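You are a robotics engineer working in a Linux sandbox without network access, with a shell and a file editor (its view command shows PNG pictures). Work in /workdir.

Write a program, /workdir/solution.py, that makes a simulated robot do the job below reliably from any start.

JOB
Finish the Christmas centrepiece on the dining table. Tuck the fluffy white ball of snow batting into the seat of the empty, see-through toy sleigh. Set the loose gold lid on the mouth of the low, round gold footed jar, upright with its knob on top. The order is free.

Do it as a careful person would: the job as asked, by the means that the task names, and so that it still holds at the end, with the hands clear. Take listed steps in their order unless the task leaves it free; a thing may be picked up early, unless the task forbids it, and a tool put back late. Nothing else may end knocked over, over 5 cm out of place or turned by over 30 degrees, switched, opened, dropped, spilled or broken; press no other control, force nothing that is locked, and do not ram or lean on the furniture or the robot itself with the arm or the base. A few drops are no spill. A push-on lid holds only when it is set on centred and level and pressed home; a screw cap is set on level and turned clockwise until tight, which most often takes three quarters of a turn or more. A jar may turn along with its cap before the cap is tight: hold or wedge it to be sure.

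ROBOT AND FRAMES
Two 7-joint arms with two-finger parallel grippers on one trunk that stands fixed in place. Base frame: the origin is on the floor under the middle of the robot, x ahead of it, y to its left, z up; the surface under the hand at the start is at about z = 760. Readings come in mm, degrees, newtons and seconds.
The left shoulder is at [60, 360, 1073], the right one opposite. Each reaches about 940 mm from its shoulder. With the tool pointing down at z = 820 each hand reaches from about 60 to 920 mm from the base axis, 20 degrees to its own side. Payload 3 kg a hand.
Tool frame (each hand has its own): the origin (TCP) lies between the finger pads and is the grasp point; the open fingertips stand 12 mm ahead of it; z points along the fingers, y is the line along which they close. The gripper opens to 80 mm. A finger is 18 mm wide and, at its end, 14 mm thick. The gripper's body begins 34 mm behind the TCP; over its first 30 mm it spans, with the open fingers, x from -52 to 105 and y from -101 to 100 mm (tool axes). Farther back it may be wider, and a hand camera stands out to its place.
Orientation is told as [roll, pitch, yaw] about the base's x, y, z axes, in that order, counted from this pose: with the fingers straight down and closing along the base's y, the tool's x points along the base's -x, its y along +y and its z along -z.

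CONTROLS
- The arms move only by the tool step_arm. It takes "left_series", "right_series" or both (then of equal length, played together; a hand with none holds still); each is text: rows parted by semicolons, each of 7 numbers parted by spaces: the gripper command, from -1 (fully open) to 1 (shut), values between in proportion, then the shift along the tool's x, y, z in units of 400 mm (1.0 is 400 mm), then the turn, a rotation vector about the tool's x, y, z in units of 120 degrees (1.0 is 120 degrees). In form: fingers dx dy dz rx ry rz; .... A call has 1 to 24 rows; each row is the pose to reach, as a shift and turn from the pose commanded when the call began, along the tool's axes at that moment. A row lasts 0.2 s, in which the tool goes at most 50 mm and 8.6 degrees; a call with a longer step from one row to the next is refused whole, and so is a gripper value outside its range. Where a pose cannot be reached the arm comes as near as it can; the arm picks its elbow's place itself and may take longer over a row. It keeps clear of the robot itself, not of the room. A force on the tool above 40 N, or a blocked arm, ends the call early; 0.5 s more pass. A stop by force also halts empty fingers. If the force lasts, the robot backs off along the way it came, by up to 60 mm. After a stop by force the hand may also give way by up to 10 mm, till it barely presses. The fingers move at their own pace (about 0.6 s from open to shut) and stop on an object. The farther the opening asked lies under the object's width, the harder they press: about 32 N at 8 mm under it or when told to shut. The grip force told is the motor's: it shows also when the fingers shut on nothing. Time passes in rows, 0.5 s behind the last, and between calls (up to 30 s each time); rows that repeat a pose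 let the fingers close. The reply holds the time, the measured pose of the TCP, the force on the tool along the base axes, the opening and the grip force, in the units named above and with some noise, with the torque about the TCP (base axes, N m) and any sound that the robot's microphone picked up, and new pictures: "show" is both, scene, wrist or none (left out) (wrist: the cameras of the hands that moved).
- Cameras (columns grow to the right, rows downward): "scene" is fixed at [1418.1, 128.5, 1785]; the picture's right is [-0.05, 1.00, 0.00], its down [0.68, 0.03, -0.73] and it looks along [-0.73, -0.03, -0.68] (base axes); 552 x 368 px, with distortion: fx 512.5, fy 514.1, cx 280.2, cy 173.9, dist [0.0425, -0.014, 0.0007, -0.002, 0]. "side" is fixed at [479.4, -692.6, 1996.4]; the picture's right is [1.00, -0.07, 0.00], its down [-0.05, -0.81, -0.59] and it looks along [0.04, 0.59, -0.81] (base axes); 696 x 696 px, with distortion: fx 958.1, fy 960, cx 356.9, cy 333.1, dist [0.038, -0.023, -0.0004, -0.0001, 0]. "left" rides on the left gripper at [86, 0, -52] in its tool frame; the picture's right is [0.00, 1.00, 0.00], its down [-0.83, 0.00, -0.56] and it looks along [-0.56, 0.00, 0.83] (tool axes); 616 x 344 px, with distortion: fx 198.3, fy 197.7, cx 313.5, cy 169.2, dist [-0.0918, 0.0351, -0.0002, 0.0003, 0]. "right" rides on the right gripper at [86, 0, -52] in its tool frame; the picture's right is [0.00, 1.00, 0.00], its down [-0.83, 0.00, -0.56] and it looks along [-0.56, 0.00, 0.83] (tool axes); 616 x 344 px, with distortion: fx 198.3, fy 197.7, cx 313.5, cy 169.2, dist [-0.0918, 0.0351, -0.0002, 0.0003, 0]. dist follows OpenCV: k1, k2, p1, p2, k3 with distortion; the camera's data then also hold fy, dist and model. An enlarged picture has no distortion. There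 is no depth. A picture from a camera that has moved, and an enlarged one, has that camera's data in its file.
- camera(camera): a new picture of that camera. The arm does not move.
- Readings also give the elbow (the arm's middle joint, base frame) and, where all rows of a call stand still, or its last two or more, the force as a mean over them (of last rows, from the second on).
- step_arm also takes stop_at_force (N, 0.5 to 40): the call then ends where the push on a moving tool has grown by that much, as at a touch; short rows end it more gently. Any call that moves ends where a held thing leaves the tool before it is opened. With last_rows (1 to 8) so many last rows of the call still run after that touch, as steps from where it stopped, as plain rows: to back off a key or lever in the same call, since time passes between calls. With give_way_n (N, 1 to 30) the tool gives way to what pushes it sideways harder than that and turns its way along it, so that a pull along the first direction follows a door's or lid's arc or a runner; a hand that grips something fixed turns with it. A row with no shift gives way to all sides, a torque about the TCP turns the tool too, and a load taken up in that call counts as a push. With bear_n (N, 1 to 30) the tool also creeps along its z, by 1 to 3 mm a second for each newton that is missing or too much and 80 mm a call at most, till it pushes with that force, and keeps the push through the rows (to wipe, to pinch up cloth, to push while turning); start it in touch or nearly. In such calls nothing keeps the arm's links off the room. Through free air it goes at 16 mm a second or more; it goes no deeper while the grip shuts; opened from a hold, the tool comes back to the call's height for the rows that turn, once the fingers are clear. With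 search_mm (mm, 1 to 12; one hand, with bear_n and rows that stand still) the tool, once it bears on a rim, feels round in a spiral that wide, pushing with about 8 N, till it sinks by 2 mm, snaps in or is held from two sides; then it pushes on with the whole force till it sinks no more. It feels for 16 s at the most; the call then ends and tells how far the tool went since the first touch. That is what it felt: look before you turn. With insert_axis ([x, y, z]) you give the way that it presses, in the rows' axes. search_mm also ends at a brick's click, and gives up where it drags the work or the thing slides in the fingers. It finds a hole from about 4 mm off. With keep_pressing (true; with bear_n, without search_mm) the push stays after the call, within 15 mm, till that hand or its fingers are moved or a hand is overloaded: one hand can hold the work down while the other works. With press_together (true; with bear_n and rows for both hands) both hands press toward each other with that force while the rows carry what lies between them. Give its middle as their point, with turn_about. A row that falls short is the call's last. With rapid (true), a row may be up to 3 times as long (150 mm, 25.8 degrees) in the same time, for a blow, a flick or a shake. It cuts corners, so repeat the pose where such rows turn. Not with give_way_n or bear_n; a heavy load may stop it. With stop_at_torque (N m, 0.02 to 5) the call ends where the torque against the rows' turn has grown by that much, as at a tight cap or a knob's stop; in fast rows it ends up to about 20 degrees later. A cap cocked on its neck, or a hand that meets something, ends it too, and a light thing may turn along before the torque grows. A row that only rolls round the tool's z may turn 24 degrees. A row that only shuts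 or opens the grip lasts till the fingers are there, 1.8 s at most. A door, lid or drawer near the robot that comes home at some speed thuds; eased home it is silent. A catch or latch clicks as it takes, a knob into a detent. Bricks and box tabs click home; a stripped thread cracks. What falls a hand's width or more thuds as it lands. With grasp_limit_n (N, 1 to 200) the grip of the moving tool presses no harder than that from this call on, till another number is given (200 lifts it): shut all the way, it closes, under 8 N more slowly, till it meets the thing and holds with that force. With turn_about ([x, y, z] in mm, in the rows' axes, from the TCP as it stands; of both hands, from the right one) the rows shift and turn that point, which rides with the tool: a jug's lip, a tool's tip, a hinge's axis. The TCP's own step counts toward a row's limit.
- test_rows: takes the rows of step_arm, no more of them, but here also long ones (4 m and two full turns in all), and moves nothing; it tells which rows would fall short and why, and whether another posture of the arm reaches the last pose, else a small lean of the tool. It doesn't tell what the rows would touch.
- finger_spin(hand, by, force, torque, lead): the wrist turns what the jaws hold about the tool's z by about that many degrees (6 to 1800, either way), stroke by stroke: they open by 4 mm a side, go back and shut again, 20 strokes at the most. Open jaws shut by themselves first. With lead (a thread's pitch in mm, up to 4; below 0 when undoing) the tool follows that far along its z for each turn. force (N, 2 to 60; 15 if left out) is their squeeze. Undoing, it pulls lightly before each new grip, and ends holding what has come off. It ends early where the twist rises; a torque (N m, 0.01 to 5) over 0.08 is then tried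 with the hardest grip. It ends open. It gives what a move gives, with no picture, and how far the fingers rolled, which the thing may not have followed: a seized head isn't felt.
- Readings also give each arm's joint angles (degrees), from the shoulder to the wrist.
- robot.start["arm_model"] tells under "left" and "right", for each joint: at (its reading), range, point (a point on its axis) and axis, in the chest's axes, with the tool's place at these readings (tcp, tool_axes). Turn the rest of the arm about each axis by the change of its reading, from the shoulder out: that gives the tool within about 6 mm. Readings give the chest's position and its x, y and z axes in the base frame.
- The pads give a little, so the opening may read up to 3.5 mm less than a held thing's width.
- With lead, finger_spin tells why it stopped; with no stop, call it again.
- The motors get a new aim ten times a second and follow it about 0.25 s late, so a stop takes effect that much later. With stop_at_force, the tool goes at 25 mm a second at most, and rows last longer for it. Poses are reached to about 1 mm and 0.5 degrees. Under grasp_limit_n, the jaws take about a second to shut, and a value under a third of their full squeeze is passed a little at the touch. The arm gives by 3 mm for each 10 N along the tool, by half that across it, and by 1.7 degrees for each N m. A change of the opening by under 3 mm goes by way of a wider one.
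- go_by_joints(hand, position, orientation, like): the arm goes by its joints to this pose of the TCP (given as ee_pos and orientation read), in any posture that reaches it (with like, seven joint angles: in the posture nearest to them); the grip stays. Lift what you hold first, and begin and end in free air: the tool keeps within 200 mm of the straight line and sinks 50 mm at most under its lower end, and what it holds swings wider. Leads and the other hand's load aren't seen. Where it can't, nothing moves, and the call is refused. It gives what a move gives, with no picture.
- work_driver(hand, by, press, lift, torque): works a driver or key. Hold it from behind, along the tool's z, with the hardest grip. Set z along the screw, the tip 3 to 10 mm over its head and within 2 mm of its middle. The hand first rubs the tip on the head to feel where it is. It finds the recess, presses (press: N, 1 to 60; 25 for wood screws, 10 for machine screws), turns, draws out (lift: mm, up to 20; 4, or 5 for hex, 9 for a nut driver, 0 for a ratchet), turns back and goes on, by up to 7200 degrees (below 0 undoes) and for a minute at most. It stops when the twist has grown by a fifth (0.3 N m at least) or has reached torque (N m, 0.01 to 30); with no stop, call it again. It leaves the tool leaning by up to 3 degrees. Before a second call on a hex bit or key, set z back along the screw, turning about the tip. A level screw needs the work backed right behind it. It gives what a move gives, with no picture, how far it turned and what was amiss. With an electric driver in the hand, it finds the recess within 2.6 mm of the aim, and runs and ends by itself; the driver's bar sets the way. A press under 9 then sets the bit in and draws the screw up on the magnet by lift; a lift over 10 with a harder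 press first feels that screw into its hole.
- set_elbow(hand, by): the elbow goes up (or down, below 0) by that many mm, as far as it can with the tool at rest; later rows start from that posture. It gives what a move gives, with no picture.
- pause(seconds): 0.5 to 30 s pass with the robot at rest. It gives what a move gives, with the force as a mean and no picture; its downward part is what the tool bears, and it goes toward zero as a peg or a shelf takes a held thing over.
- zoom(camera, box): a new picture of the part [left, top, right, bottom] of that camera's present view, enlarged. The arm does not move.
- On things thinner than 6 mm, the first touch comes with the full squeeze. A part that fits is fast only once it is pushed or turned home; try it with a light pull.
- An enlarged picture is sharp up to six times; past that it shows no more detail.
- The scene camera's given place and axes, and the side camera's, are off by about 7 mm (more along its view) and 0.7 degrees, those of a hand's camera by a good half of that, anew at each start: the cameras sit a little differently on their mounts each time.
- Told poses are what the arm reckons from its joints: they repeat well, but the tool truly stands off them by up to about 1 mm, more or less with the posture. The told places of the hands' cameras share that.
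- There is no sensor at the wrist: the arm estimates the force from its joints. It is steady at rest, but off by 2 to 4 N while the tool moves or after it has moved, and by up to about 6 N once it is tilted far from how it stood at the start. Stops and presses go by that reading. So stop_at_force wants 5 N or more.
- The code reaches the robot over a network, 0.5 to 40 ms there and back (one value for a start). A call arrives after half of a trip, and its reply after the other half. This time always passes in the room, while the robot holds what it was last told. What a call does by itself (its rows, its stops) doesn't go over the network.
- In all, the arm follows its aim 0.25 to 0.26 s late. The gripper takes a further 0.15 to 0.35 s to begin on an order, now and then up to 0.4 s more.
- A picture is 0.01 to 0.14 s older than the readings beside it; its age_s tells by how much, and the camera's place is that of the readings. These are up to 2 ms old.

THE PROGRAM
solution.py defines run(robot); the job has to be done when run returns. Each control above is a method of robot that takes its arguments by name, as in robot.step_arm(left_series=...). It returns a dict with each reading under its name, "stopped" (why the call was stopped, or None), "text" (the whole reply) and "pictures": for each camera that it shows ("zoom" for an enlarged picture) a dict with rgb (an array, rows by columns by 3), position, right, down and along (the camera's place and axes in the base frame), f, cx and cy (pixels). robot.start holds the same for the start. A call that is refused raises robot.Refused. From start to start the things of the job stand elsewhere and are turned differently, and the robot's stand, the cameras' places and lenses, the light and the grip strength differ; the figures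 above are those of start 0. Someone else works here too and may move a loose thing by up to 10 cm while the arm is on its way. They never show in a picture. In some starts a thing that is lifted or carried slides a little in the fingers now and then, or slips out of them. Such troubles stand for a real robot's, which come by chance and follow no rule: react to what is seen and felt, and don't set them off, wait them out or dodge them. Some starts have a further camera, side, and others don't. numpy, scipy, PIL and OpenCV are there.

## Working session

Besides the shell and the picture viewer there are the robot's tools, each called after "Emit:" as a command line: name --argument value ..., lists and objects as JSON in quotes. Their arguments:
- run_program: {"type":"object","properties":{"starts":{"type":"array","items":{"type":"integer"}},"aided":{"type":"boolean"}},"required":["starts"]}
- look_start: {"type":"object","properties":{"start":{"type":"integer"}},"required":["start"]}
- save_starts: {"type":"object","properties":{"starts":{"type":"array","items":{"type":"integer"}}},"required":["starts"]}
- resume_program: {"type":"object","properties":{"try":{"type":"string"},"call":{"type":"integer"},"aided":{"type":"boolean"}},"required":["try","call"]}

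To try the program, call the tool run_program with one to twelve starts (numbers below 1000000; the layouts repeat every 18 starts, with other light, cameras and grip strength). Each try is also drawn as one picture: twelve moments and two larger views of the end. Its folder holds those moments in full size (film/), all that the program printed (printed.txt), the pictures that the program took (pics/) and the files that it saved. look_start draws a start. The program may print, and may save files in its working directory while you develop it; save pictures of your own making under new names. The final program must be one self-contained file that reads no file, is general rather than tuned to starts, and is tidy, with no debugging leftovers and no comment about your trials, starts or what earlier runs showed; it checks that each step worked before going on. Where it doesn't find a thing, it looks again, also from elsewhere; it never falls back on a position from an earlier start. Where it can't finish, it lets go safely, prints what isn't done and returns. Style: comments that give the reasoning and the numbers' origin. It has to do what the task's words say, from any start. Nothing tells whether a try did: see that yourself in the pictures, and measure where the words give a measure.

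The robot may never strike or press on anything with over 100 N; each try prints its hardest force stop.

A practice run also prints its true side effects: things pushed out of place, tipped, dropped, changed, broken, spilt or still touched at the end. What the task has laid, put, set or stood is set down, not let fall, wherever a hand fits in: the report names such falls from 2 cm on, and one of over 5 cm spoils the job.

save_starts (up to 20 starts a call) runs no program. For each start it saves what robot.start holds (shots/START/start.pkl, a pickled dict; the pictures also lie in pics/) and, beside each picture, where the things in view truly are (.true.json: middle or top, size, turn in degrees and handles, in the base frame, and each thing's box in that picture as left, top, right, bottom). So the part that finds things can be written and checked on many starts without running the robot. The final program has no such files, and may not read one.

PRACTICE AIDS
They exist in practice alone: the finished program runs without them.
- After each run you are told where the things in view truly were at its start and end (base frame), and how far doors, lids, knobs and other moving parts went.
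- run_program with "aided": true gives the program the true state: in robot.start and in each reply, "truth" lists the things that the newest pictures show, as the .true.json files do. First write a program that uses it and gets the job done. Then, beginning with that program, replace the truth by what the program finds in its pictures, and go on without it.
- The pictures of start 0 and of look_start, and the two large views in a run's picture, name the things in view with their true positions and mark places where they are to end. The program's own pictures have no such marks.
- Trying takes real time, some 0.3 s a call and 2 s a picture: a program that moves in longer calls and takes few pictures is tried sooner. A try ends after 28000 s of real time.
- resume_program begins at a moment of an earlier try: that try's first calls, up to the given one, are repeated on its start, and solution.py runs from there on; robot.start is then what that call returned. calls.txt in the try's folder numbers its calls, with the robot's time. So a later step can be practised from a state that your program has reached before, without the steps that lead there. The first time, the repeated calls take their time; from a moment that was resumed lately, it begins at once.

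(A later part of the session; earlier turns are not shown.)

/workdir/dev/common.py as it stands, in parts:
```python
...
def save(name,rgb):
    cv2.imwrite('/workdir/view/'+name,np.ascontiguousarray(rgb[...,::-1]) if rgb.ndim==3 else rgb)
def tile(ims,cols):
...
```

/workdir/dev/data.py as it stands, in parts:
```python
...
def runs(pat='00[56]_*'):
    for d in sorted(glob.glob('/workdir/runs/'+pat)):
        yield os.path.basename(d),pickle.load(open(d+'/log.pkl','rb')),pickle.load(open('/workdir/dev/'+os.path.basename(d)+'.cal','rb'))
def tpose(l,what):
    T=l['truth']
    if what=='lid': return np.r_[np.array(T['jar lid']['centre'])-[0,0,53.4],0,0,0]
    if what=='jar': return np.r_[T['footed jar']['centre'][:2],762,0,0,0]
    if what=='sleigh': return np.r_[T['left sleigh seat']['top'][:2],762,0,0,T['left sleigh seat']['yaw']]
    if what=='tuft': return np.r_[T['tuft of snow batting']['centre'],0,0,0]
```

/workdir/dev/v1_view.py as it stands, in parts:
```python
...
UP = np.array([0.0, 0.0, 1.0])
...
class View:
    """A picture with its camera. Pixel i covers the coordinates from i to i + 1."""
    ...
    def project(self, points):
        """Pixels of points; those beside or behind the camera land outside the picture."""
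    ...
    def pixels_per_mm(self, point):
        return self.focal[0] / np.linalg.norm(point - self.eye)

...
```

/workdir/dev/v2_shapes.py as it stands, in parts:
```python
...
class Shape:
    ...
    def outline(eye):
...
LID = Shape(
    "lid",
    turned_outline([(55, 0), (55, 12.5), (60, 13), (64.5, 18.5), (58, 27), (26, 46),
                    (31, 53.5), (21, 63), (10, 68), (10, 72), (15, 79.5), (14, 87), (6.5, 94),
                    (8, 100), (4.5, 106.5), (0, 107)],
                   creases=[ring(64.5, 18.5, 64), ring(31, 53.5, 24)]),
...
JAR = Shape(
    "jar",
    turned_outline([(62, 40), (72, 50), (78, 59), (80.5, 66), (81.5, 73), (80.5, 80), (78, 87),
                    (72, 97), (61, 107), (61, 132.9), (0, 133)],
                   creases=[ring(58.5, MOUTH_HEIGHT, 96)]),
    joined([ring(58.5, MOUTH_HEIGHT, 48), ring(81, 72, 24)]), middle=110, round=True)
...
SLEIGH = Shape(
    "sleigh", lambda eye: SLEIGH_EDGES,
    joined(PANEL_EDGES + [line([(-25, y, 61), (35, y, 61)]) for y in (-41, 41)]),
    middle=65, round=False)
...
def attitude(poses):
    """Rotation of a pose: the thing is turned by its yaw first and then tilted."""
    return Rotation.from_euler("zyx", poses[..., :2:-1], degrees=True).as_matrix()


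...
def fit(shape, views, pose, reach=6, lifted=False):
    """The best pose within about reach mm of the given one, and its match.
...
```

```bash
cd /workdir; cat dev/v2_shapes.py
```

```text
from v1_view import *  #DEV
# --------------------------------------------------------------------------------------
# The shapes of lid, jar and sleigh (mm, measured in calibrated close-ups)
# --------------------------------------------------------------------------------------

@dataclass(frozen=True)
class Shape:
    """Edges as (points, tangents) in the thing's own frame, whose origin is under its foot."""
    name: str
    outline: Callable  # the edges that show from a given eye point
    level_edges: tuple  # level ones that show from anywhere above, to search the table with
    middle: float  # height to aim a camera at
    round: bool


def joined(edges):
    return tuple(np.concatenate(part) for part in zip(*edges))


def ring(radius, height, count):
    angles = np.arange(count) * 360 / count
    return radius * heading(angles) + height * UP, heading(angles + 90)


def line(corners, spacing=7.0):
    corners = np.array(corners, float)
    pieces = []
    for start, run in zip(corners, np.diff(corners, axis=0)):
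        length = np.linalg.norm(run)
        count = max(1, round(length / spacing))
        pieces.append((start + np.outer((np.arange(count) + 0.5) / count, run),
                       np.tile(run / length, (count, 1))))
    return joined(pieces)


def turned_outline(profile, creases):
    """The outline function of a round body; its profile lists (radius, height) upward."""
    profile = np.array(profile, float)
    slopes = np.diff(profile, axis=0)
    normals = slopes[:, ::-1] * [1, -1]
    wall, wall_slope = line(profile, 3.0)
    wall_normal = wall_slope[:, ::-1] * [1, -1]

    def outline(eye):
        edges = list(creases)
        # A corner of the profile is an edge where one of its faces shows and the other not.
        for corner, below, above in zip(profile[1:-1], normals, normals[1:]):
            points, tangents = ring(*corner, count=max(8, int(corner[0])))
            sight = np.column_stack([points[:, :2] @ eye[:2] / corner[0],
                                     np.full(len(points), eye[2])]) - corner
            grazed = (sight @ below) * (sight @ above) < 0
            edges.append((points[grazed], tangents[grazed]))
        # The line of sight grazes each cone at two angles, one to either side.
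        cosine = (((wall - [0, eye[2]]) * wall_normal).sum(1)
                  / (wall_normal[:, 0] * np.hypot(*eye[:2]) + 1e-6))
        at, slope, cosine = (a[np.abs(cosine) < 1] for a in (wall, wall_slope, cosine))
        for sign in (1, -1):
            out = heading(np.degrees(np.arctan2(eye[1], eye[0]) + sign * np.arccos(cosine)))
            edges.append((out * at[:, :1] + UP * at[:, 1:],
                          out * slope[:, :1] + UP * slope[:, 1:]))
        # An edge is hidden if its way to the eye passes more than 1 mm inside the body.
        points, tangents = joined(edges)
        toward = (eye - points) / np.linalg.norm(eye - points, axis=1, keepdims=True)
        way = points + np.arange(4, 170, 4)[:, None, None] * toward
        body = np.interp(way[..., 2], profile[:, 1], profile[:, 0], left=0, right=0)
        shown = (np.hypot(way[..., 0], way[..., 1]) > body - 1).all(0)
        return points[shown], tangents[shown]

    return outline


PLUG_DEPTH = 13.0   # the lid's plug (radius 55) sinks this far into the mouth (radius 58.5)
MOUTH_HEIGHT = 133.0
SEAT_HEIGHT = 33.0  # the seat is 87 mm long and 78 mm wide; its side walls are 35 mm high

LID = Shape(
    "lid",
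    turned_outline([(55, 0), (55, 12.5), (60, 13), (64.5, 18.5), (58, 27), (26, 46),
                    (31, 53.5), (21, 63), (10, 68), (10, 72), (15, 79.5), (14, 87), (6.5, 94),
                    (8, 100), (4.5, 106.5), (0, 107)],
                   creases=[ring(64.5, 18.5, 64), ring(31, 53.5, 24)]),
    joined([ring(64.5, 18.5, 48), ring(31, 53.5, 12)]), middle=45, round=True)

JAR = Shape(
    "jar",
    turned_outline([(62, 40), (72, 50), (78, 59), (80.5, 66), (81.5, 73), (80.5, 80), (78, 87),
                    (72, 97), (61, 107), (61, 132.9), (0, 133)],
                   creases=[ring(58.5, MOUTH_HEIGHT, 96)]),
    joined([ring(58.5, MOUTH_HEIGHT, 48), ring(81, 72, 24)]), middle=110, round=True)

# The sleigh's x points to its front. The gold mesh panels at its two ends and the rails along
# its sides are what shows; the clear runners hardly do. Curves list (x, height).
PANEL_EDGES = [line([(x, -38, z), (x, 38, z)])
               for x, z in ((67, 87), (39.5, 32), (-48, 34), (-80.5, 132))]
SIDE_CURVES = (
    [(-70, 125), (-57, 107), (-45, 86), (-33, 71), (-20, 63), (0, 58), (20, 59), (40, 68),
     (60, 80)],
    [(65, 80), (61, 60), (56, 42)],
    [(-73, 115), (-70, 90), (-69, 60), (-62, 38)])
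SLEIGH_EDGES = joined(PANEL_EDGES + [line([(x, y, z) for x, z in curve])
                                     for curve in SIDE_CURVES for y in (-41, 41)])
SLEIGH = Shape(
    "sleigh", lambda eye: SLEIGH_EDGES,
    joined(PANEL_EDGES + [line([(-25, y, 61), (35, y, 61)]) for y in (-41, 41)]),
    middle=65, round=False)


# --------------------------------------------------------------------------------------
# Finding shapes in pictures. A pose is (x, y, z, tilt about x, tilt about y, yaw).
# --------------------------------------------------------------------------------------

def attitude(poses):
    """Rotation of a pose: the thing is turned by its yaw first and then tilted."""
    return Rotation.from_euler("zyx", poses[..., :2:-1], degrees=True).as_matrix()


def alignment(field, directions):
    """Near 1 where an edge runs along these picture directions, -1 across, 0 in clutter."""
    du, dv = directions[..., 0], directions[..., 1]
    return -(field[..., 0] * (du * du - dv * dv) + field[..., 1] * 2 * du * dv) / (
        du * du + dv * dv + 1e-12)


def match(shape, views, poses, blur):
    """How well the shape's edges lie on the pictures' edges, for poses near the first one."""
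    total, count = np.zeros(len(poses)), 0.0
    turns = attitude(poses)
    for view in views:
        points, tangents = shape.outline((view.eye - poses[0, :3]) @ turns[0])
        placed = points @ turns.transpose(0, 2, 1) + poses[:, None, :3]
        pixels = view.project(placed)
        share = view.holds(pixels[0]).mean()
        if share < 0.3:
            continue
        directions = view.project(placed[0] + tangents @ turns[0].T) - pixels[0]
        sigma = blur * view.pixels_per_mm(placed[0].mean(0))
        # A view too coarse to resolve this blur counts for less.
        weight = min(1.0, sigma / 1.5) ** 2
        total += weight * alignment(sample(view.edge_field(sigma), pixels), directions).mean(1)
        count += weight * share
    return total / max(count, 0.2)


def offsets(free, values):
    """Every combination of these values on the free entries of a pose, no change first."""
    steps = np.zeros((len(values) ** len(free) + 1, 6))
    steps[1:, free] = list(itertools.product(values, repeat=len(free)))
    return steps


def fit(shape, views, pose, reach=6, lifted=False):
    """The best pose within about reach mm of the given one, and its match.

    A thing on the table can only shift and turn; a lifted one can also rise and tilt.
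    """
    def best(trials, blur):
        return trials[match(shape, views, trials, blur).argmax()]

    shifts = [0, 1, 2] if lifted else [0, 1]
    turns = ([3, 4] if lifted else []) + ([] if shape.round else [5])
    pose = best(pose + offsets(shifts, np.arange(-reach, reach + 1, 3)), 2.5)
    # Climb with ever sharper edges. One degree moves an edge by about 1 mm on these things,
    # so one step size serves for shifts and turns alike.
    for blur, step in ((2.5, 1.5), (1.2, 0.8), (1.2, 0.3)):
        for _ in range(10):
            last, pose = pose, best(pose + offsets(shifts + turns, (-step, 0, step)), blur)
            if np.array_equal(last, pose):
                break
    return pose, match(shape, views, pose[None], 1.2)[0]


def search(shape, views, area=WORK_AREA):
    """Likely poses of an upright shape anywhere in the area, the best first."""
    step, blur, turn = 4.0, 3.0, 7.5
    points, tangents = shape.level_edges
    ways = heading(np.arange(0, 180, turn)).astype(np.float32)

    # Level edges look the same wherever the thing stands. So map once, for each height and
    # direction, where the views agree on an edge; a pose's score is a sum of shifted maps.
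    maps = {}
    for height in np.unique(points[:, 2]):
        grid = level_grid(area, step, RUNNER_Z + height)
        total = np.zeros((len(ways),) + grid.shape[:2], np.float32)
        count = np.zeros(grid.shape[:2], np.float32)
        for view in views:
            pixels = view.project(grid)
            seen = view.holds(pixels)
            field = sample(view.edge_field(blur * view.pixels_per_mm(view.aim())), pixels)
            spans = np.float32([view.project(grid[seen] + axis) - pixels[seen]
                                for axis in np.eye(3)[:2]])
            total[:, seen] += alignment(field[seen], np.tensordot(ways[:, :2], spans, 1))
            count += seen
        maps[height] = total / np.sqrt(count + 1)

    yaws = np.arange(0, turn if shape.round else 360, turn)
    angles = np.degrees(np.arctan2(tangents[:, 1], tangents[:, 0]))
    scores = np.zeros((len(yaws),) + grid.shape[:2], np.float32)
    for score, yaw in zip(scores, yaws):
        cells = np.rint(points @ turned([0, 0, yaw]).T / step).astype(int)[:, :2]
        for cell, height, angle in zip(cells, points[:, 2], angles + yaw):
            score += np.roll(maps[height][round(angle / turn) % len(ways)], -cell, (0, 1))

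    # Few edges make false peaks, so the whole outline has the last word.
    fits = [fit(shape, views, np.r_[grid[i, j, :2], RUNNER_Z, 0, 0,
                                    yaws[scores[:, i, j].argmax()]])
            for i, j in peaks(scores.max(0), 6)]
    print([(p[[0,1,5]].round().tolist(),round(float(s),2),round(float(scores.max(0)[i,j]/len(points)),2)) for (p,s),(i,j) in zip(fits,peaks(scores.max(0), 3))]) if DEBUG else 0  #DEV
    return sorted(fits, key=lambda found: -found[1])


def peaks(score, count):
    """Cells of the highest local maxima of a map."""
    cells = np.argwhere(score == cv2.dilate(score, np.ones((9, 9))))
    return cells[np.argsort(-score[tuple(cells.T)])[:count]]


# --------------------------------------------------------------------------------------
# Finding the batting. It has no clean edges, but it is white among brown, yellow and gold.
# --------------------------------------------------------------------------------------

BATTING_MIDDLE = 30.0  # it is a rounded block, 58 mm high and 70 mm across its flats


def whiteness(view, point):
    """Log of blue over red, smoothed over the fibres: about 0.7 more on white than on wood."""
    return blurred(view.log[..., 2] - view.log[..., 0], max(0.7, 2 * view.pixels_per_mm(point)))


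def batting_match(views, middles):
    """From 0 to 1: how far all views show a white ball with a darker colour all round it."""
    total, count = np.zeros(len(middles)), np.zeros(len(middles))
    cosines, sines, _ = heading(np.arange(0, 360, 22.5)).T[..., None]
    for view in views:
        sight = middles - view.eye
        across = np.cross(sight, view.axes[:, 1])
        across, along = (a[:, None] / np.linalg.norm(a, axis=1)[:, None, None]
                         for a in (across, np.cross(sight, across)))
        spokes = cosines * across + sines * along
        white = whiteness(view, view.aim())
        # From any side its outline lies between 29 and 41 mm from its middle.
        pixels = [view.project(middles[:, None] + radius * spokes) for radius in (8, 26, 45)]
        core, inside, outside = (sample(white, ring_pixels) for ring_pixels in pixels)
        seen = view.holds(pixels[2]).all(1)
        total += seen * np.tanh((np.minimum(core, inside) - outside) / 0.4).mean(1)
        count += seen
    return total / (count + 0.5)


def fit_batting(views, middle, reach, lifted=False):
    """The batting's middle within reach mm of the given one, and its match."""
    free = [0, 1, 2] if lifted else [0, 1]
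    middles = middle + offsets(free, np.linspace(-reach, reach, 17))[1:, :3]
    scores = batting_match(views, middles)
    # The match has a flat top, so take the middle of that top.
    return middles[scores >= scores.max() - 0.03].mean(0), scores.max()


def search_batting(views, area=WORK_AREA):
    """Likely middles of the batting on the table, the best first."""
    grid = level_grid(area, 8.0, TABLE_Z + BATTING_MIDDLE)
    scores = batting_match(views, grid.reshape(-1, 3)).reshape(grid.shape[:2])
    return [fit_batting(views, grid[i, j], 16) for i, j in peaks(scores, 3)]


def batting_outline(view, middle):
    """Its outline (x, y) at its widest, from a view straight above it; None if none is there."""
    x, y = middle[:2]
    grid = level_grid((x - 70, x + 70, y - 70, y + 70), 1.0, TABLE_Z + 35)
    white = sample(whiteness(view, middle), view.project(grid))
    radius = np.hypot(grid[..., 0] - x, grid[..., 1] - y)
    inside, outside = np.median(white[radius < 22]), np.median(white[radius > 55])
    _, labels = cv2.connectedComponents(cv2.morphologyEx(
        np.uint8(white > (inside + outside) / 2), cv2.MORPH_OPEN,
        cv2.getStructuringElement(cv2.MORPH_ELLIPSE, (25, 25))))
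    blob = labels == labels[70, 70]
    # Lying flat it covers some 4400 square mm, on its side 3500.
    if inside - outside < 0.15 or not labels[70, 70] or not 2500 < blob.sum() < 6000:
        return None
    return grid[blob][:, :2]
DEBUG=0  #DEV
```

```bash
cd /workdir; cat dev/collect.py; cat dev/data.py dev/common.py dev/t_search.py dev/t_cal.py
```

```text
import numpy as np, cv2, pickle
from scipy.spatial.transform import Rotation as Rot
R0=np.diag([-1.,1.,-1.])
def rpy(r,p,y): return Rot.from_euler('xyz',[r,p,y],degrees=True).as_matrix()@R0
def project(p,X):
    X=np.asarray(X,float)-p['position']
    z=X@p['along'];x=X@p['right']/z;y=X@p['down']/z
    d=p.get('dist')
    if d is not None:
        r2=x*x+y*y;k=1+d[0]*r2+d[1]*r2**2+d[4]*r2**3
        x,y=x*k+2*d[2]*x*y+d[3]*(r2+2*x*x),y*k+d[2]*(r2+2*y*y)+2*d[3]*x*y
    return np.stack([p['f']*x+p['cx'],p.get('fy',p['f'])*y+p['cy']],-1)
class Bot:
    def __init__(s,robot):
        s.r=robot;s.last=robot.start;s.open={'left':80,'right':80};s.log=[];s.T={};s.note(robot.start)
        for c,p in robot.start['pictures'].items(): s.keep('start',c,p)
    def note(s,r):
        for t in r.get('truth') or []: s.T[t['name']]=t
    def keep(s,tag,c,p):
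        s.log.append(dict(p,tag=tag,camera=c,truth=dict(s.T),state={k:v for k,v in s.last.items() if k not in('pictures','truth','text','arm_model')}))
    def pose(s,h): return np.array(s.last[h+'_ee_pos']),rpy(*s.last[h+'_orientation'])
    def move(s,h,P=None,R=None,step=45,opening=None,hold=1,**kw):
        if opening is not None: s.open[h]=opening
        while True:
            p,Rc=s.pose(h)
            if R is None: R=Rc
            if P is None: P=p
            d=Rc.T@(np.array(P)-p);w=Rot.from_matrix(Rc.T@R).as_rotvec(degrees=True)
            n=int(max(1,np.ceil(1.5*np.linalg.norm(d)/step),np.ceil(1.5*np.linalg.norm(w)/8)))
            t=np.minimum(np.arange(1,n+hold+1)/n,1)[:24];t=t*t*(3-2*t)
            rows=';'.join(' '.join(f'{v:.5f}' for v in [1-s.open[h]/40,*(d*k/400),*(w*k/120)]) for k in t)
            s.last=s.r.step_arm(**{h+'_series':rows},**kw)
            if n<=24 or s.last['stopped']: break
        L=s.last
        extra={k:v for k,v in L.items() if not k.startswith(('left','right','chest','clock','text','truth','pictures','stopped'))}
        print(L['clock'],h,np.round(P),'->',L[h+'_ee_pos'],L[h+'_orientation'],L[h+'_wrist_force'],L[h+'_opening'],L[h+'_finger_force'],L['stopped'],extra or '')
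        return s.last
    def cam(s,tag,c):
        r=s.r.camera(camera=c);s.note(r);s.keep(tag,c,r['pictures'][c])
    def zbox(s,tag,c,box):
        r=s.r.zoom(camera=c,box=box);s.note(r);s.keep(tag,c,r['pictures']['zoom'])
    def zoom(s,tag,c,X,rad):
        p=s.r.start['pictures'][c]
        if c in s.open:
            P,R=s.pose(c);p=dict(p,position=P+R@[86,0,-52],right=R@[0,1,0],down=R@[-.8275,0,-.5616],along=R@[-.5616,0,.8275])
        u=project(p,X);w=rad*p['f']/((np.array(X)-p['position'])@p['along'])
        H,W=p['rgb'].shape[:2]
        try: s.zbox(tag,c,[int(max(0,u[0]-w)),int(max(0,u[1]-w)),int(min(W,u[0]+w)),int(min(H,u[1]+w))])
        except s.r.Refused as e: print('refused',e)
    def view(s,h,X,dist,yaw,tilt,off=8):
        R=rpy(0,34-off-tilt,yaw)
        d=Rot.from_euler('z',yaw,degrees=True).apply([np.sin(np.radians(tilt)),0,-np.cos(np.radians(tilt))])
        s.move(h,np.array(X)-dist*d-R@np.array([86,0,-52.]),R,hold=2)
    def at(s,n): return np.array(s.T[n].get('centre',s.T[n].get('top')))
    def say(s,*N):
        for n in N: print('      ',{k:v for k,v in s.T.get(n,{}).items() if k not in('box','size','corners')})
def run(robot):
    import sys;sys.stdout=open('out.txt','w',buffering=1)
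    b=Bot(robot)
    try: job(b)
    finally: pickle.dump(b.log,open('log.pkl','wb'))
def job(b):
    LID,JAR,SEAT,TUFT='jar lid','footed jar','left sleigh seat','tuft of snow batting'
    for h,m in (('left',1),('right',-1)):
        for k,(x,y,z,p,yw) in enumerate(((570,170,1100,-5,35),(580,130,1100,-3,0),(580,230,1100,-10,-50),(430,230,1100,20,-15))):
            b.move(h,[x,m*y,z],rpy(0,p,m*yw),hold=2)
            if k<3: b.zbox('survey',h,[150,60,466,236])
            if k in(1,3): b.cam('survey',h)
    b.zoom('survey','scene',[730,0,800],190)
    b.cam('survey','scene')
    def bearing(h,X): return np.degrees(np.arctan2(X[1]-(360 if h=='left' else -360),X[0]-60))
    jar=b.at(JAR);mouth=jar+[0,0,66]
    b.view('left',mouth,250,bearing('left',jar),32);b.zoom('jar','left',mouth-[0,0,15],95)
    h='left';R=rpy(0,-np.degrees(np.arcsin(max(0,np.hypot(jar[0]-60,jar[1]-360)-760)/207)),bearing(h,jar))
    b.move(h,[*b.at(LID)[:2],1030],R)
    for z in (950,890,839):
        while True:
            lid=b.at(LID)
            b.move(h,[*lid[:2],z],R,step=25,hold=2)
            b.cam('lid%d'%z,h)
            if z==950: b.zoom('lid%d'%z,'scene',lid,130)
            if np.abs(b.at(LID)-lid).max()<2: break
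            print('LID MOVED',lid,b.at(LID));b.move(h,[*lid[:2],950],R)
        if z==890: b.zoom('lid%d'%z,h,lid,85)
    b.move(h,opening=0,hold=2);b.cam('lidgrip',h);b.say(LID)
    b.move(h,[*lid[:2],855],R,step=8);b.cam('lidlift',h);b.say(LID)
    b.move(h,[*lid[:2],1030],R,step=25)
    b.move(h,[*jar[:2],1030],R,step=35)
    b.view('right',mouth,380,bearing('right',jar),58)
    for z in (1030,990):
        b.move(h,[*b.at(JAR)[:2],z],R,step=15,hold=2)
        b.cam('hover%d'%z,h);b.zoom('hover%d'%z,'right',mouth+[0,0,20],125);b.zoom('hover%d'%z,'scene',mouth+[0,0,20],125);b.say(LID,JAR)
    b.move(h,[*b.at(JAR)[:2],958],R,step=3,stop_at_force=6)
    b.cam('seated',h);b.say(LID,JAR)
    b.move(h,opening=60,hold=2)
    b.move(h,[*b.at(JAR)[:2],1060],R,step=25,hold=2)
    b.cam('liddone',h);b.zoom('liddone','right',mouth,125);b.zoom('liddone','scene',mouth,125);b.say(LID,JAR)
    b.move(h,[450,300,1100],rpy(0,0,0),opening=80)
    h='right';seat=b.at(SEAT);mid=seat+[0,0,35]
    b.view(h,mid,310,bearing(h,seat)-10,35);b.zoom('sleigh',h,mid,115)
    b.view(h,mid,290,65,40);b.zoom('sleigh',h,mid,115);b.zoom('sleigh','scene',mid,115)
    R=rpy(0,0,50)
    b.move(h,[*b.at(TUFT)[:2],1000],R)
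    for z in (920,850):
        while True:
            tf=b.at(TUFT)
            b.move(h,[*tf[:2],z],rpy(0,26 if z==920 else 0,50),step=25,hold=2)
            b.cam('tuft%d'%z,h)
            if np.abs(b.at(TUFT)-tf).max()<3: break
            print('TUFT MOVED',tf,b.at(TUFT))
    b.move(h,[*tf[:2],805],R,step=10)
    b.move(h,opening=0,hold=20,grasp_limit_n=5);b.move(h,hold=5)
    b.move(h,[*tf[:2],825],R,step=10);b.cam('tuftlift',h);b.say(TUFT)
    b.move(h,[*tf[:2],965],R,step=25)
    R=rpy(0,0,65)
    b.move(h,[*seat[:2],965],R,step=35,hold=2);b.cam('over965',h);b.zoom('over965','scene',mid,130);b.say(TUFT,SEAT)
    seat=b.at(SEAT)
    b.move(h,[*seat[:2],905],R,step=15,hold=2);b.cam('over905',h)
    b.move(h,[*seat[:2],840],R,step=8,stop_at_force=6);b.cam('in',h);b.say(TUFT,SEAT)
    b.move(h,opening=44,hold=1)
    b.move(h,[*seat[:2],847],R,step=5)
    b.move(h,opening=80,hold=2);b.cam('open',h);b.say(TUFT,SEAT)
    if b.last[h+'_opening']<75:
        b.move(h,opening=44,hold=1);b.move(h,[*seat[:2],855],R,step=5);b.move(h,opening=80,hold=2)
    b.move(h,[*seat[:2],965],R,step=20,hold=2);b.cam('tuftdone',h)
    b.view(h,mid,310,bearing(h,seat)-10,40);b.zoom('tuftdone',h,mid,115);b.zoom('tuftdone','scene',mid,115);b.say(TUFT,SEAT)
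from common import *
import os
def runs(pat='00[56]_*'):
    for d in sorted(glob.glob('/workdir/runs/'+pat)):
        yield os.path.basename(d),pickle.load(open(d+'/log.pkl','rb')),pickle.load(open('/workdir/dev/'+os.path.basename(d)+'.cal','rb'))
def tpose(l,what):
    T=l['truth']
    if what=='lid': return np.r_[np.array(T['jar lid']['centre'])-[0,0,53.4],0,0,0]
    if what=='jar': return np.r_[T['footed jar']['centre'][:2],762,0,0,0]
    if what=='sleigh': return np.r_[T['left sleigh seat']['top'][:2],762,0,0,T['left sleigh seat']['yaw']]
    if what=='tuft': return np.r_[T['tuft of snow batting']['centre'],0,0,0]
import pickle, json, glob, numpy as np, cv2
def load(n):
    return pickle.load(open(f'/workdir/shots/{n}/start.pkl','rb'))
def truth(n):
    d={}
    for f in sorted(glob.glob(f'/workdir/shots/{n}/pics/*.true.json')):
        for t in json.load(open(f))['things']:
            k=t['name']
            if k in d and (t.get('centre',t.get('top'))!=d[k].get('centre',d[k].get('top'))): k=k+'_'+str(t.get('centre'))
            d[k]=t
    return d
def save(name,rgb):
    cv2.imwrite('/workdir/view/'+name,np.ascontiguousarray(rgb[...,::-1]) if rgb.ndim==3 else rgb)
def tile(ims,cols):
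    h=max(i.shape[0] for i in ims);w=max(i.shape[1] for i in ims)
    rows=-(-len(ims)//cols)
    o=np.zeros((rows*h,cols*w,3),np.uint8)
    for k,i in enumerate(ims):
        if i.ndim==2: i=np.dstack([i]*3)
        o[k//cols*h:k//cols*h+i.shape[0],k%cols*w:k%cols*w+i.shape[1]]=i
    return o
from data import *
import v2_shapes
from v2_shapes import *
import time
for n,L,C in runs():
    S=[l for l in L if l['tag']=='survey']
    V=[View(l['camera'],l,C[l['camera']]) for l in S]
    o=n[4:]
    for sh in (LID,JAR,SLEIGH):
        t=time.time();r=search(sh,V);tp=tpose(S[-1],sh.name);e=r[0][0]-tp;e[5]=(e[5]+180)%360-180
        sec=max([s for p,s in r if np.hypot(*(p-tp)[:2])>8],default=0)
        o+=f' |{sh.name} {e[[0,1,5]].round(1).tolist()} {r[0][1]:.2f}/{sec:.2f} {time.time()-t:.0f}s'
    r=search_batting(V);o+=f' |{(r[0][0]-tpose(S[-1],"tuft")[:3])[:2].round(1).tolist()} {r[0][1]:.2f}/{r[1][1]:.2f}'
    print(o)
from common import *
from v1_view import *
import time,sys,os
for d in sorted(glob.glob('../runs/00[56]_*')):
    L=pickle.load(open(d+'/log.pkl','rb'))
    V=[View(l['camera'],l,np.zeros(6)) for l in L if l['tag']=='survey' and 'dist' not in l]
    t=time.time();print(d[8:],end=' ');C=calibrate(V);pickle.dump(C,open(os.path.basename(d)+'.cal','wb'))
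print(time.time()-t)
```

View /workdir/start0/pics/000_scene.png

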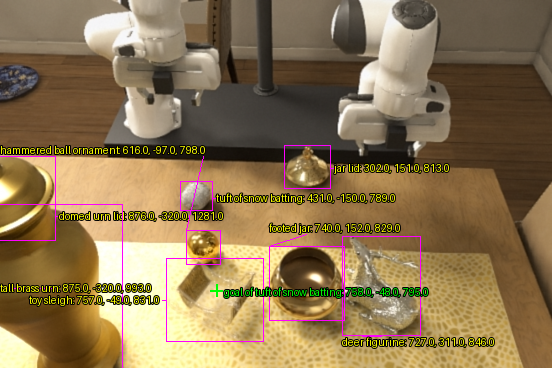

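View /workdir/start0/pics/000_side.png

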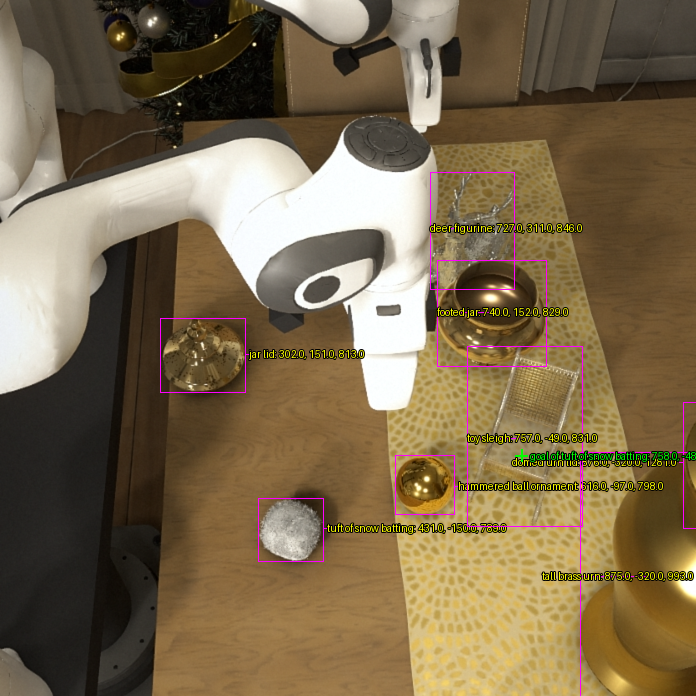

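```bash
cd /workdir; ls runs/006_start13 runs/006_start13/film; cut -c1-220 runs/006_start2/out.txt | head -80
```

```text
runs/006_start13:
calls.txt
film
film.png
log.pkl
out.txt
pics
printed.txt
solution.py

runs/006_start13/film:
00_0s.png
01_13s.png
02_18s.png
03_28s.png
04_40s.png
05_47s.png
06_62s.png
07_67s.png
08_85s.png
09_97s.png
10_103s.png
11_111s.png
2.4 left [ 570  170 1100] -> [570.2, 169.5, 1100.4] [0.0, -5.1, 34.9] [-1.8, 0.6, -0.5] 80.0 0.0 None 
4.7 left [ 580  130 1100] -> [579.8, 130.5, 1099.9] [-0.1, -2.6, -0.1] [-0.5, 1.2, -0.1] 80.0 0.0 None 
7.6 left [ 580  230 1100] -> [579.4, 229.9, 1100.3] [0.4, -10.2, -49.7] [-0.6, 0.3, 0.9] 80.0 0.1 None 
10.3 left [ 430  230 1100] -> [430.1, 230.6, 1100.4] [0.1, 20.3, -15.0] [0.3, 0.0, 0.0] 80.0 0.1 None 
12.6 right [ 570 -170 1100] -> [570.5, -170.0, 1100.3] [-0.2, -4.8, -35.0] [-1.0, -1.1, 2.5] 80.0 0.1 None 
14.9 right [ 580 -130 1100] -> [579.3, -130.1, 1099.4] [0.1, -3.3, 0.1] [-0.5, 0.0, 1.2] 80.0 0.0 None 
17.8 right [ 580 -230 1100] -> [580.0, -230.1, 1100.4] [-0.2, -9.9, 49.9] [-0.6, -0.7, 0.4] 80.0 0.0 None 
20.6 right [ 430 -230 1100] -> [430.3, -230.2, 1100.2] [0.2, 20.1, 15.2] [0.5, -1.4, 1.5] 80.0 0.1 None 
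23.3 left [ 652.  118. 1064.] -> [651.5, 117.5, 1064.6] [0.0, -6.0, -22.3] [-0.4, 1.4, 1.0] 80.0 0.1 None 
26.4 left [ 310.   33. 1030.] -> [309.4, 33.0, 1029.5] [0.0, -0.4, -22.2] [0.3, 0.3, 0.9] 80.0 0.0 None 
28.3 left [310.  33. 950.] -> [310.1, 32.2, 950.2] [-0.2, 0.3, -22.6] [-1.3, 0.7, 1.9] 80.0 0.1 None 
30.1 left [310.  33. 890.] -> [310.0, 33.4, 890.4] [-0.2, -0.1, -22.0] [-0.2, 1.0, 1.8] 80.0 0.0 None 
31.8 left [310.  33. 839.] -> [310.2, 33.5, 838.3] [-0.1, 0.0, -22.5] [-1.0, 0.8, 0.2] 80.0 0.0 None 
33.5 left [310.  34. 838.] -> [310.3, 33.7, 838.3] [0.3, 0.0, -22.4] [-0.9, 1.6, 0.1] 29.1 41.2 None 
       {'name': 'jar lid', 'centre': [310.0, 33.0, 813.0], 'yaw': 47.0, 'tilt': 0, 'foot_top_z': [760.0, 867.0]}
35.0 left [310.  33. 855.] -> [310.3, 32.8, 854.7] [-0.2, 0.0, -22.4] [-1.4, 1.3, -3.1] 29.1 42.3 None 
       {'name': 'jar lid', 'centre': [311.0, 32.0, 818.0], 'yaw': 47.0, 'tilt': 0, 'foot_top_z': [764.0, 872.0]}
37.9 left [ 310.   33. 1030.] -> [309.6, 32.1, 1031.0] [0.2, -0.2, -22.0] [-1.2, 0.1, -3.6] 29.1 42.2 None 
42.0 left [ 690.  102. 1030.] -> [690.4, 101.4, 1028.4] [0.1, 0.2, -22.1] [-1.6, 0.4, -2.2] 29.1 42.5 None 
45.1 right [ 511.  -29. 1098.] -> [511.6, -29.0, 1097.7] [0.1, -32.2, 35.9] [-1.9, 0.4, -1.1] 80.0 0.1 None 
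46.2 left [ 690.  102. 1030.] -> [689.2, 102.1, 1029.8] [0.1, 0.2, -22.6] [-0.3, 0.7, -1.9] 29.1 41.9 None 
       {'name': 'jar lid', 'centre': [691.0, 102.0, 994.0], 'yaw': 47.0, 'tilt': 0, 'foot_top_z': [940.0, 1047.0]}
       {'name': 'footed jar', 'centre': [690.0, 102.0, 829.0], 'yaw': -90.0, 'tilt': 0, 'foot_top_z': [762.0, 895.0]}
48.0 left [690. 102. 990.] -> [691.0, 102.0, 989.5] [-0.5, -0.1, -22.1] [0.1, 0.9, -2.5] 29.1 42.4 None 
       {'name': 'jar lid', 'centre': [692.0, 101.0, 953.0], 'yaw': 47.0, 'tilt': 1, 'foot_top_z': [899.0, 1008.0]}
       {'name': 'footed jar', 'centre': [690.0, 102.0, 829.0], 'yaw': -90.0, 'tilt': 0, 'foot_top_z': [762.0, 895.0]}
50.2 left [690. 102. 958.] -> [689.8, 101.5, 979.8] [0.0, -0.2, -22.1] [-0.9, 2.0, -0.1] 29.1 42.3 stopped in row 8 (left hand): the force on the tool changed by as much as was asked; the commanded pose now lies on the r
       {'name': 'jar lid', 'centre': [693.0, 100.0, 944.0], 'yaw': 47.0, 'tilt': 5, 'foot_top_z': [884.0, 1003.0]}
       {'name': 'footed jar', 'centre': [692.0, 101.0, 829.0], 'yaw': -90.0, 'tilt': 1, 'foot_top_z': [760.0, 899.0]}
51.8 left [690. 102. 980.] -> [690.2, 102.6, 978.8] [0.0, -0.2, -22.1] [-0.8, 1.1, 0.1] 60.1 0.1 None 
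53.6 left [ 692.  101. 1060.] -> [692.2, 100.4, 1059.9] [0.1, 0.1, -22.6] [-0.8, 0.9, 0.0] 60.1 0.0 None 
       {'name': 'jar lid', 'centre': [689.0, 102.0, 935.0], 'yaw': 47.0, 'tilt': 0, 'foot_top_z': [882.0, 989.0]}
       {'name': 'footed jar', 'centre': [690.0, 102.0, 829.0], 'yaw': -90.0, 'tilt': 0, 'foot_top_z': [762.0, 895.0]}
56.6 left [ 450  300 1100] -> [449.9, 299.9, 1099.5] [-0.2, 0.1, 0.2] [-1.0, 0.0, 0.4] 80.0 0.1 None 
58.9 right [ 625. -116. 1046.] -> [625.4, -115.4, 1045.8] [0.1, -9.1, 12.2] [0.4, -0.2, 0.1] 80.0 0.1 None 
61.8 right [ 670. -180. 1023.] -> [669.6, -180.2, 1022.6] [0.2, -14.0, 64.6] [-1.2, -0.8, -0.3] 80.0 0.1 None 
64.5 right [ 381. -200. 1000.] -> [380.8, -201.2, 999.7] [-0.4, 0.2, 50.0] [-0.5, 0.2, 0.5] 80.0 0.0 None 
66.4 right [ 381. -200.  920.] -> [381.4, -199.5, 920.0] [0.3, 25.8, 50.4] [0.7, -1.6, 1.4] 80.0 0.0 None 
68.4 right [ 381. -200.  850.] -> [380.2, -200.2, 850.5] [-0.1, 0.2, 49.9] [-0.4, -0.7, 1.3] 80.0 0.1 None 
70.5 right [ 381. -200.  805.] -> [381.3, -199.9, 804.4] [-0.1, -0.2, 49.9] [-0.7, 0.4, 1.5] 80.0 0.0 None 
79.8 right [ 381. -200.  804.] -> [381.7, -200.1, 805.0] [-0.1, -0.2, 50.0] [0.2, 0.0, 1.2] 26.8 3.1 None 
81.5 right [ 382. -200.  805.] -> [381.7, -200.1, 805.0] [-0.1, -0.2, 50.0] [0.1, -0.2, 1.5] 26.8 2.4 None 
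83.5 right [ 381. -200.  825.] -> [380.5, -199.6, 824.8] [0.0, -0.1, 50.0] [-0.2, -0.6, 0.6] 19.2 6.0 None 
       {'name': 'tuft of snow batting', 'centre': [381.0, -200.0, 806.0], 'top_z': 833.0}
86.0 right [ 381. -200.  965.] -> [381.0, -200.1, 964.9] [0.0, 0.2, 50.0] [0.2, -1.0, 0.6] 19.2 6.1 None 
89.9 right [708. -98. 965.] -> [708.7, -98.1, 964.2] [0.1, -0.1, 64.9] [-0.2, 0.1, 0.7] 19.2 6.4 None 
       {'name': 'tuft of snow batting', 'centre': [710.0, -98.0, 946.0], 'top_z': 973.0}
       {'name': 'left sleigh seat', 'top': [708.0, -98.0, 795.0], 'yaw': -115.0}
92.0 right [708. -98. 905.] -> [707.9, -97.7, 905.6] [0.1, -0.1, 64.9] [-0.6, 0.2, 0.2] 19.2 6.2 None 
95.9 right [708. -98. 840.] -> [708.1, -98.6, 840.3] [0.1, -0.1, 64.9] [0.2, -0.7, 2.0] 19.2 6.1 None 
       {'name': 'tuft of snow batting', 'centre': [709.0, -98.0, 824.0], 'top_z': 850.0}
       {'name': 'left sleigh seat', 'top': [708.0, -98.0, 795.0], 'yaw': -115.0}
97.8 right [708. -99. 840.] -> [708.1, -98.6, 839.4] [0.1, -0.1, 65.4] [-0.3, -1.0, 0.6] 43.8 1.2 None 
99.1 right [708. -98. 847.] -> [707.5, -97.3, 847.1] [-0.4, 0.0, 65.0] [-1.4, -0.6, 1.7] 43.8 1.1 None 
100.6 right [708. -97. 847.] -> [707.7, -97.4, 847.3] [-0.3, 0.5, 65.0] [1.8, 0.1, 0.9] 79.8 0.1 None 
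       {'name': 'tuft of snow batting', 'centre': [707.0, -99.0, 824.0], 'top_z': 851.0}
       {'name': 'left sleigh seat', 'top': [708.0, -98.0, 795.0], 'yaw': -115.0}
103.3 right [708. -98. 965.] -> [708.1, -98.9, 965.4] [0.0, -0.2, 64.9] [-0.3, 0.1, 0.7] 79.8 0.0 None 
106.4 right [ 607. -119. 1038.] -> [607.5, -119.4, 1037.7] [0.1, -14.0, 11.8] [0.6, 0.1, 0.5] 79.8 0.1 None 
       {'name': 'tuft of snow batting', 'centre': [707.0, -99.0, 824.0], 'top_z': 851.0}
       {'name': 'left sleigh seat', 'top': [708.0, -98.0, 795.0], 'yaw': -115.0}
```

```bash
cd /workdir/dev; cat > t_fine.py <<'E'
from data import *
from v2_shapes import *
import time
rng=np.random.default_rng(0)
def one(sh,S,C,reach=9):
    V=[View(l['camera'],l,C[l['camera']]) for l in S]
    tp=tpose(S[-1],sh.name);p0=tp.copy();p0[:2]+=rng.uniform(-4,4,2)
    p,s=fit(sh,V,p0,reach)
    e=p-tp
    return f'{e[0]:5.1f},{e[1]:4.1f}'+(f',{e[5]:4.1f}' if not sh.round else '')+f' {s:.2f}|'
print('jar | lid950 hand | lid950 scene | lid890 wide| lid890 zoom| lid839 | sleigh1 | sleigh2 | sleigh12')
for n,L,C in runs():
    g=lambda t:[l for l in L if l['tag']==t]
    o=f'{n[4:]:8s}'
    o+=one(JAR,g('jar'),C)
    o+=one(LID,g('lid950')[-2:-1],C)+one(LID,g('lid950')[-1:],C)
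    o+=one(LID,g('lid890')[-2:-1],C)+one(LID,g('lid890')[-1:],C)+one(LID,g('lid839')[-1:],C)
    o+=one(SLEIGH,g('sleigh')[:1],C)+one(SLEIGH,g('sleigh')[1:2],C)+one(SLEIGH,g('sleigh')[:2],C)
    print(o)
E
time python t_fine.py
```

```text
jar | lid950 hand | lid950 scene | lid890 wide| lid890 zoom| lid839 | sleigh1 | sleigh2 | sleigh12
start0    0.8, 0.2 0.97|  0.8,-0.2 0.62| -0.5, 0.6 0.92|  0.9,-0.1 0.65|  1.1,-0.2 0.67|  1.0,-0.5 0.66| -2.1,-0.3,-1.2 0.78| -0.9,-0.1, 1.2 0.74| -0.5,-0.8, 0.0 0.72|
start17  -0.4,-1.6 0.95|  0.0,-1.8 0.60| -0.4,-0.6 0.77| -0.1,-1.7 0.58| -0.2,-1.7 0.63| -0.0,-0.8 0.68| -1.0,-0.7,-0.5 0.77| -1.1,-0.0, 1.0 0.77| -0.8,-0.3, 0.5 0.71|
start6    0.6, 0.1 0.96|  1.3,-0.6 0.65| -0.6, 0.9 0.84|  1.3,-0.8 0.60|  1.1,-0.9 0.65|  0.8,-0.7 0.66| -1.8, 0.4,-0.5 0.77| -2.5, 0.9, 0.3 0.79| -2.0, 0.5, 0.3 0.75|
start1    2.0, 2.0 1.00|  0.6, 2.4 0.68| -0.7,-0.3 0.80|  0.7, 1.4 0.63|  1.2, 1.1 0.64|  0.7, 1.1 0.57| -0.9, 0.2,-1.2 0.73| -1.8, 1.7,-0.4 0.66|  1.2, 0.1, 0.3 0.72|
start12   0.9,-0.4 0.93|  1.1,-0.1 0.65|  1.0,-0.2 0.91|  1.8,-0.6 0.60|  1.6,-0.4 0.66|  1.5,-0.4 0.67| -0.9,-0.7,-1.2 0.78| -0.1,-0.0, 1.2 0.73|  0.9,-0.8, 0.5 0.70|
start13   0.6, 0.3 0.99|  0.1, 0.2 0.63| -1.0,-0.5 0.84|  0.7, 0.4 0.64|  0.4, 0.7 0.70|  0.9,-0.1 0.67| -0.6,-0.8,-0.3 0.77| -0.2,-0.7, 1.5 0.77|  0.6,-0.8, 0.4 0.73|
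start14   0.3, 0.7 0.96|  0.2, 0.4 0.59|  0.8,-1.2 0.82|  0.3, 0.6 0.65|  0.1, 1.0 0.69| -0.1, 0.5 0.63|  1.8, 1.6, 0.7 0.73|  3.4, 0.2, 0.0 0.71|  0.8, 1.6, 1.2 0.73|
start15   1.1, 0.3 0.97|  1.2,-0.5 0.58|  0.7, 0.1 0.72|  1.5,-0.7 0.69|  1.3,-0.7 0.77|  1.1,-0.5 0.66| -0.5,-0.0,-1.5 0.78| -1.1, 0.3, 0.5 0.77|  0.9,-0.3, 0.0 0.71|
start2   -0.0, 1.3 0.97| -0.2, 0.7 0.57| -0.7, 0.7 0.81|  4.7, 3.5 0.39| -0.1, 1.5 0.54| -0.3, 1.2 0.53| -2.2, 1.0,-1.2 0.72| -4.3, 2.8,-1.5 0.73| -2.4, 1.3,-1.2 0.69|
start3   -1.2, 0.8 0.97|  4.4, 2.5 0.46| -2.6,-0.6 0.88|  2.6, 0.6 0.50|  3.8, 1.1 0.50| -1.2,-0.0 0.62| -2.4, 0.5,-1.1 0.82| -1.7, 0.7, 1.2 0.80| -1.8, 0.5,-0.3 0.77|
start4    0.3,-0.8 0.98|  0.7,-1.1 0.63| -0.5,-1.5 0.82|  0.4,-0.9 0.60|  0.5,-0.9 0.63|  2.8,-1.3 0.50| -1.9,-1.6,-1.0 0.78| -2.8,-0.2,-1.0 0.73| -2.3,-1.2,-1.4 0.73|
start5    0.8,-0.8 0.94|  0.9,-0.2 0.60|  0.7, 0.1 0.86|  0.4,-0.2 0.62|  0.2,-0.1 0.66|  0.5,-0.2 0.66| -1.6,-0.2,-1.2 0.74| -1.0, 0.0, 1.0 0.77| -0.3,-0.3, 0.0 0.71|
start7    0.2, 0.3 1.00| -1.0, 0.1 0.54| -0.2,-0.5 0.84| -0.4,-0.1 0.65| -0.5,-0.1 0.70| -0.3, 0.3 0.64|  0.2, 0.0, 0.3 0.78| -1.0, 0.1, 1.1 0.73| -0.0, 0.0, 0.3 0.73|
start8   -1.1, 1.1 0.97| -1.3, 0.8 0.61| -1.7, 0.6 0.66| -1.0, 0.8 0.62| -1.1, 0.7 0.66| -1.0, 0.5 0.73| -2.3, 0.3,-1.3 0.77| -1.3, 1.6, 1.5 0.72|  0.1, 0.5, 0.6 0.69|
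start9    0.2,-0.3 0.95|  0.4,-0.3 0.57| -0.7,-0.6 0.85| -0.1,-0.7 0.66|  0.2,-0.6 0.73| -4.5, 0.3 0.47| -1.1,-1.3,-0.9 0.72| -1.7,-0.4, 0.7 0.76| -0.1,-0.7, 0.2 0.69|
real	0m7.305s
user	0m7.193s
sys	0m0.248s
```

```bash
cd /workdir/dev; cat > viz.py <<'E'
from data import *
from v2_shapes import *
def overlay(v,items,centre=None,rad=90,size=400):
    im=v.picture['rgb']
    if centre is None: centre=items[0][1][:3]+items[0][0].middle*UP
    c=v.project(np.array(centre,float)[None])[0];w=min(rad*v.pixels_per_mm(np.array(centre,float)),max(v.size)/2)
    s=size/(2*w)
    M=np.array([[s,0,-(c[0]-w)*s+0.5*s-0.5],[0,s,-(c[1]-w)*s+0.5*s-0.5]])
    o=cv2.warpAffine(im,M,(size,size),flags=cv2.INTER_CUBIC)
    for sh,p,col in items:
        R=attitude(p)
        pts,_=sh.outline((v.eye-p[:3])@R)
        for u in (v.project(pts@R.T+p[:3])-(c-w))*s:
            if 0<=u[0]<size and 0<=u[1]<size: cv2.circle(o,(int(u[0]*8-4),int(u[1]*8-4)),8,col,-1,cv2.LINE_AA,3)
    return o
E
cat > t_v.py <<'E'
from viz import *
ims=[]
for n,L,C in runs('006_start[239]'):
    g=lambda t:[l for l in L if l['tag']==t]
    for l in (g('lid950')[-2],g('lid890')[-2],g('lid890')[-1],g('lid839')[-1]):
        v=View(l['camera'],l,C[l['camera']]);tp=tpose(l,'lid')
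        p,s=fit(LID,[v],tp,0);print(n,(p-tp).round(1),s)
        ims.append(overlay(v,[(LID,p,(0,255,255))],rad=80))
save('a.png',tile(ims,4))
E
python t_v.py
```

```text
006_start2 [-0.2  0.5  0.   0.   0.   0. ] 0.5708978565075061
006_start2 [-0.2  1.1  0.   0.   0.   0. ] 0.48157639424067306
006_start2 [-0.2  1.6  0.   0.   0.   0. ] 0.5340858503039161
006_start2 [0.1 1.1 0.  0.  0.  0. ] 0.5292667553491669
006_start3 [-0.7  0.   0.   0.   0.   0. ] 0.5440642489124204
006_start3 [2.4 0.5 0.  0.  0.  0. ] 0.5027885574905819
006_start3 [-1.2  0.3  0.   0.   0.   0. ] 0.57452184014594
006_start3 [-1.2 -0.1  0.   0.   0.   0. ] 0.6256160128223379
006_start9 [ 0.3 -0.3  0.   0.   0.   0. ] 0.5722679365437494
006_start9 [ 0.  -0.7  0.   0.   0.   0. ] 0.6610442644717305
006_start9 [ 0.  -0.7  0.   0.   0.   0. ] 0.7266915050848022
006_start9 [-0.1 -0.4  0.   0.   0.   0. ] 0.6513428140271328
```

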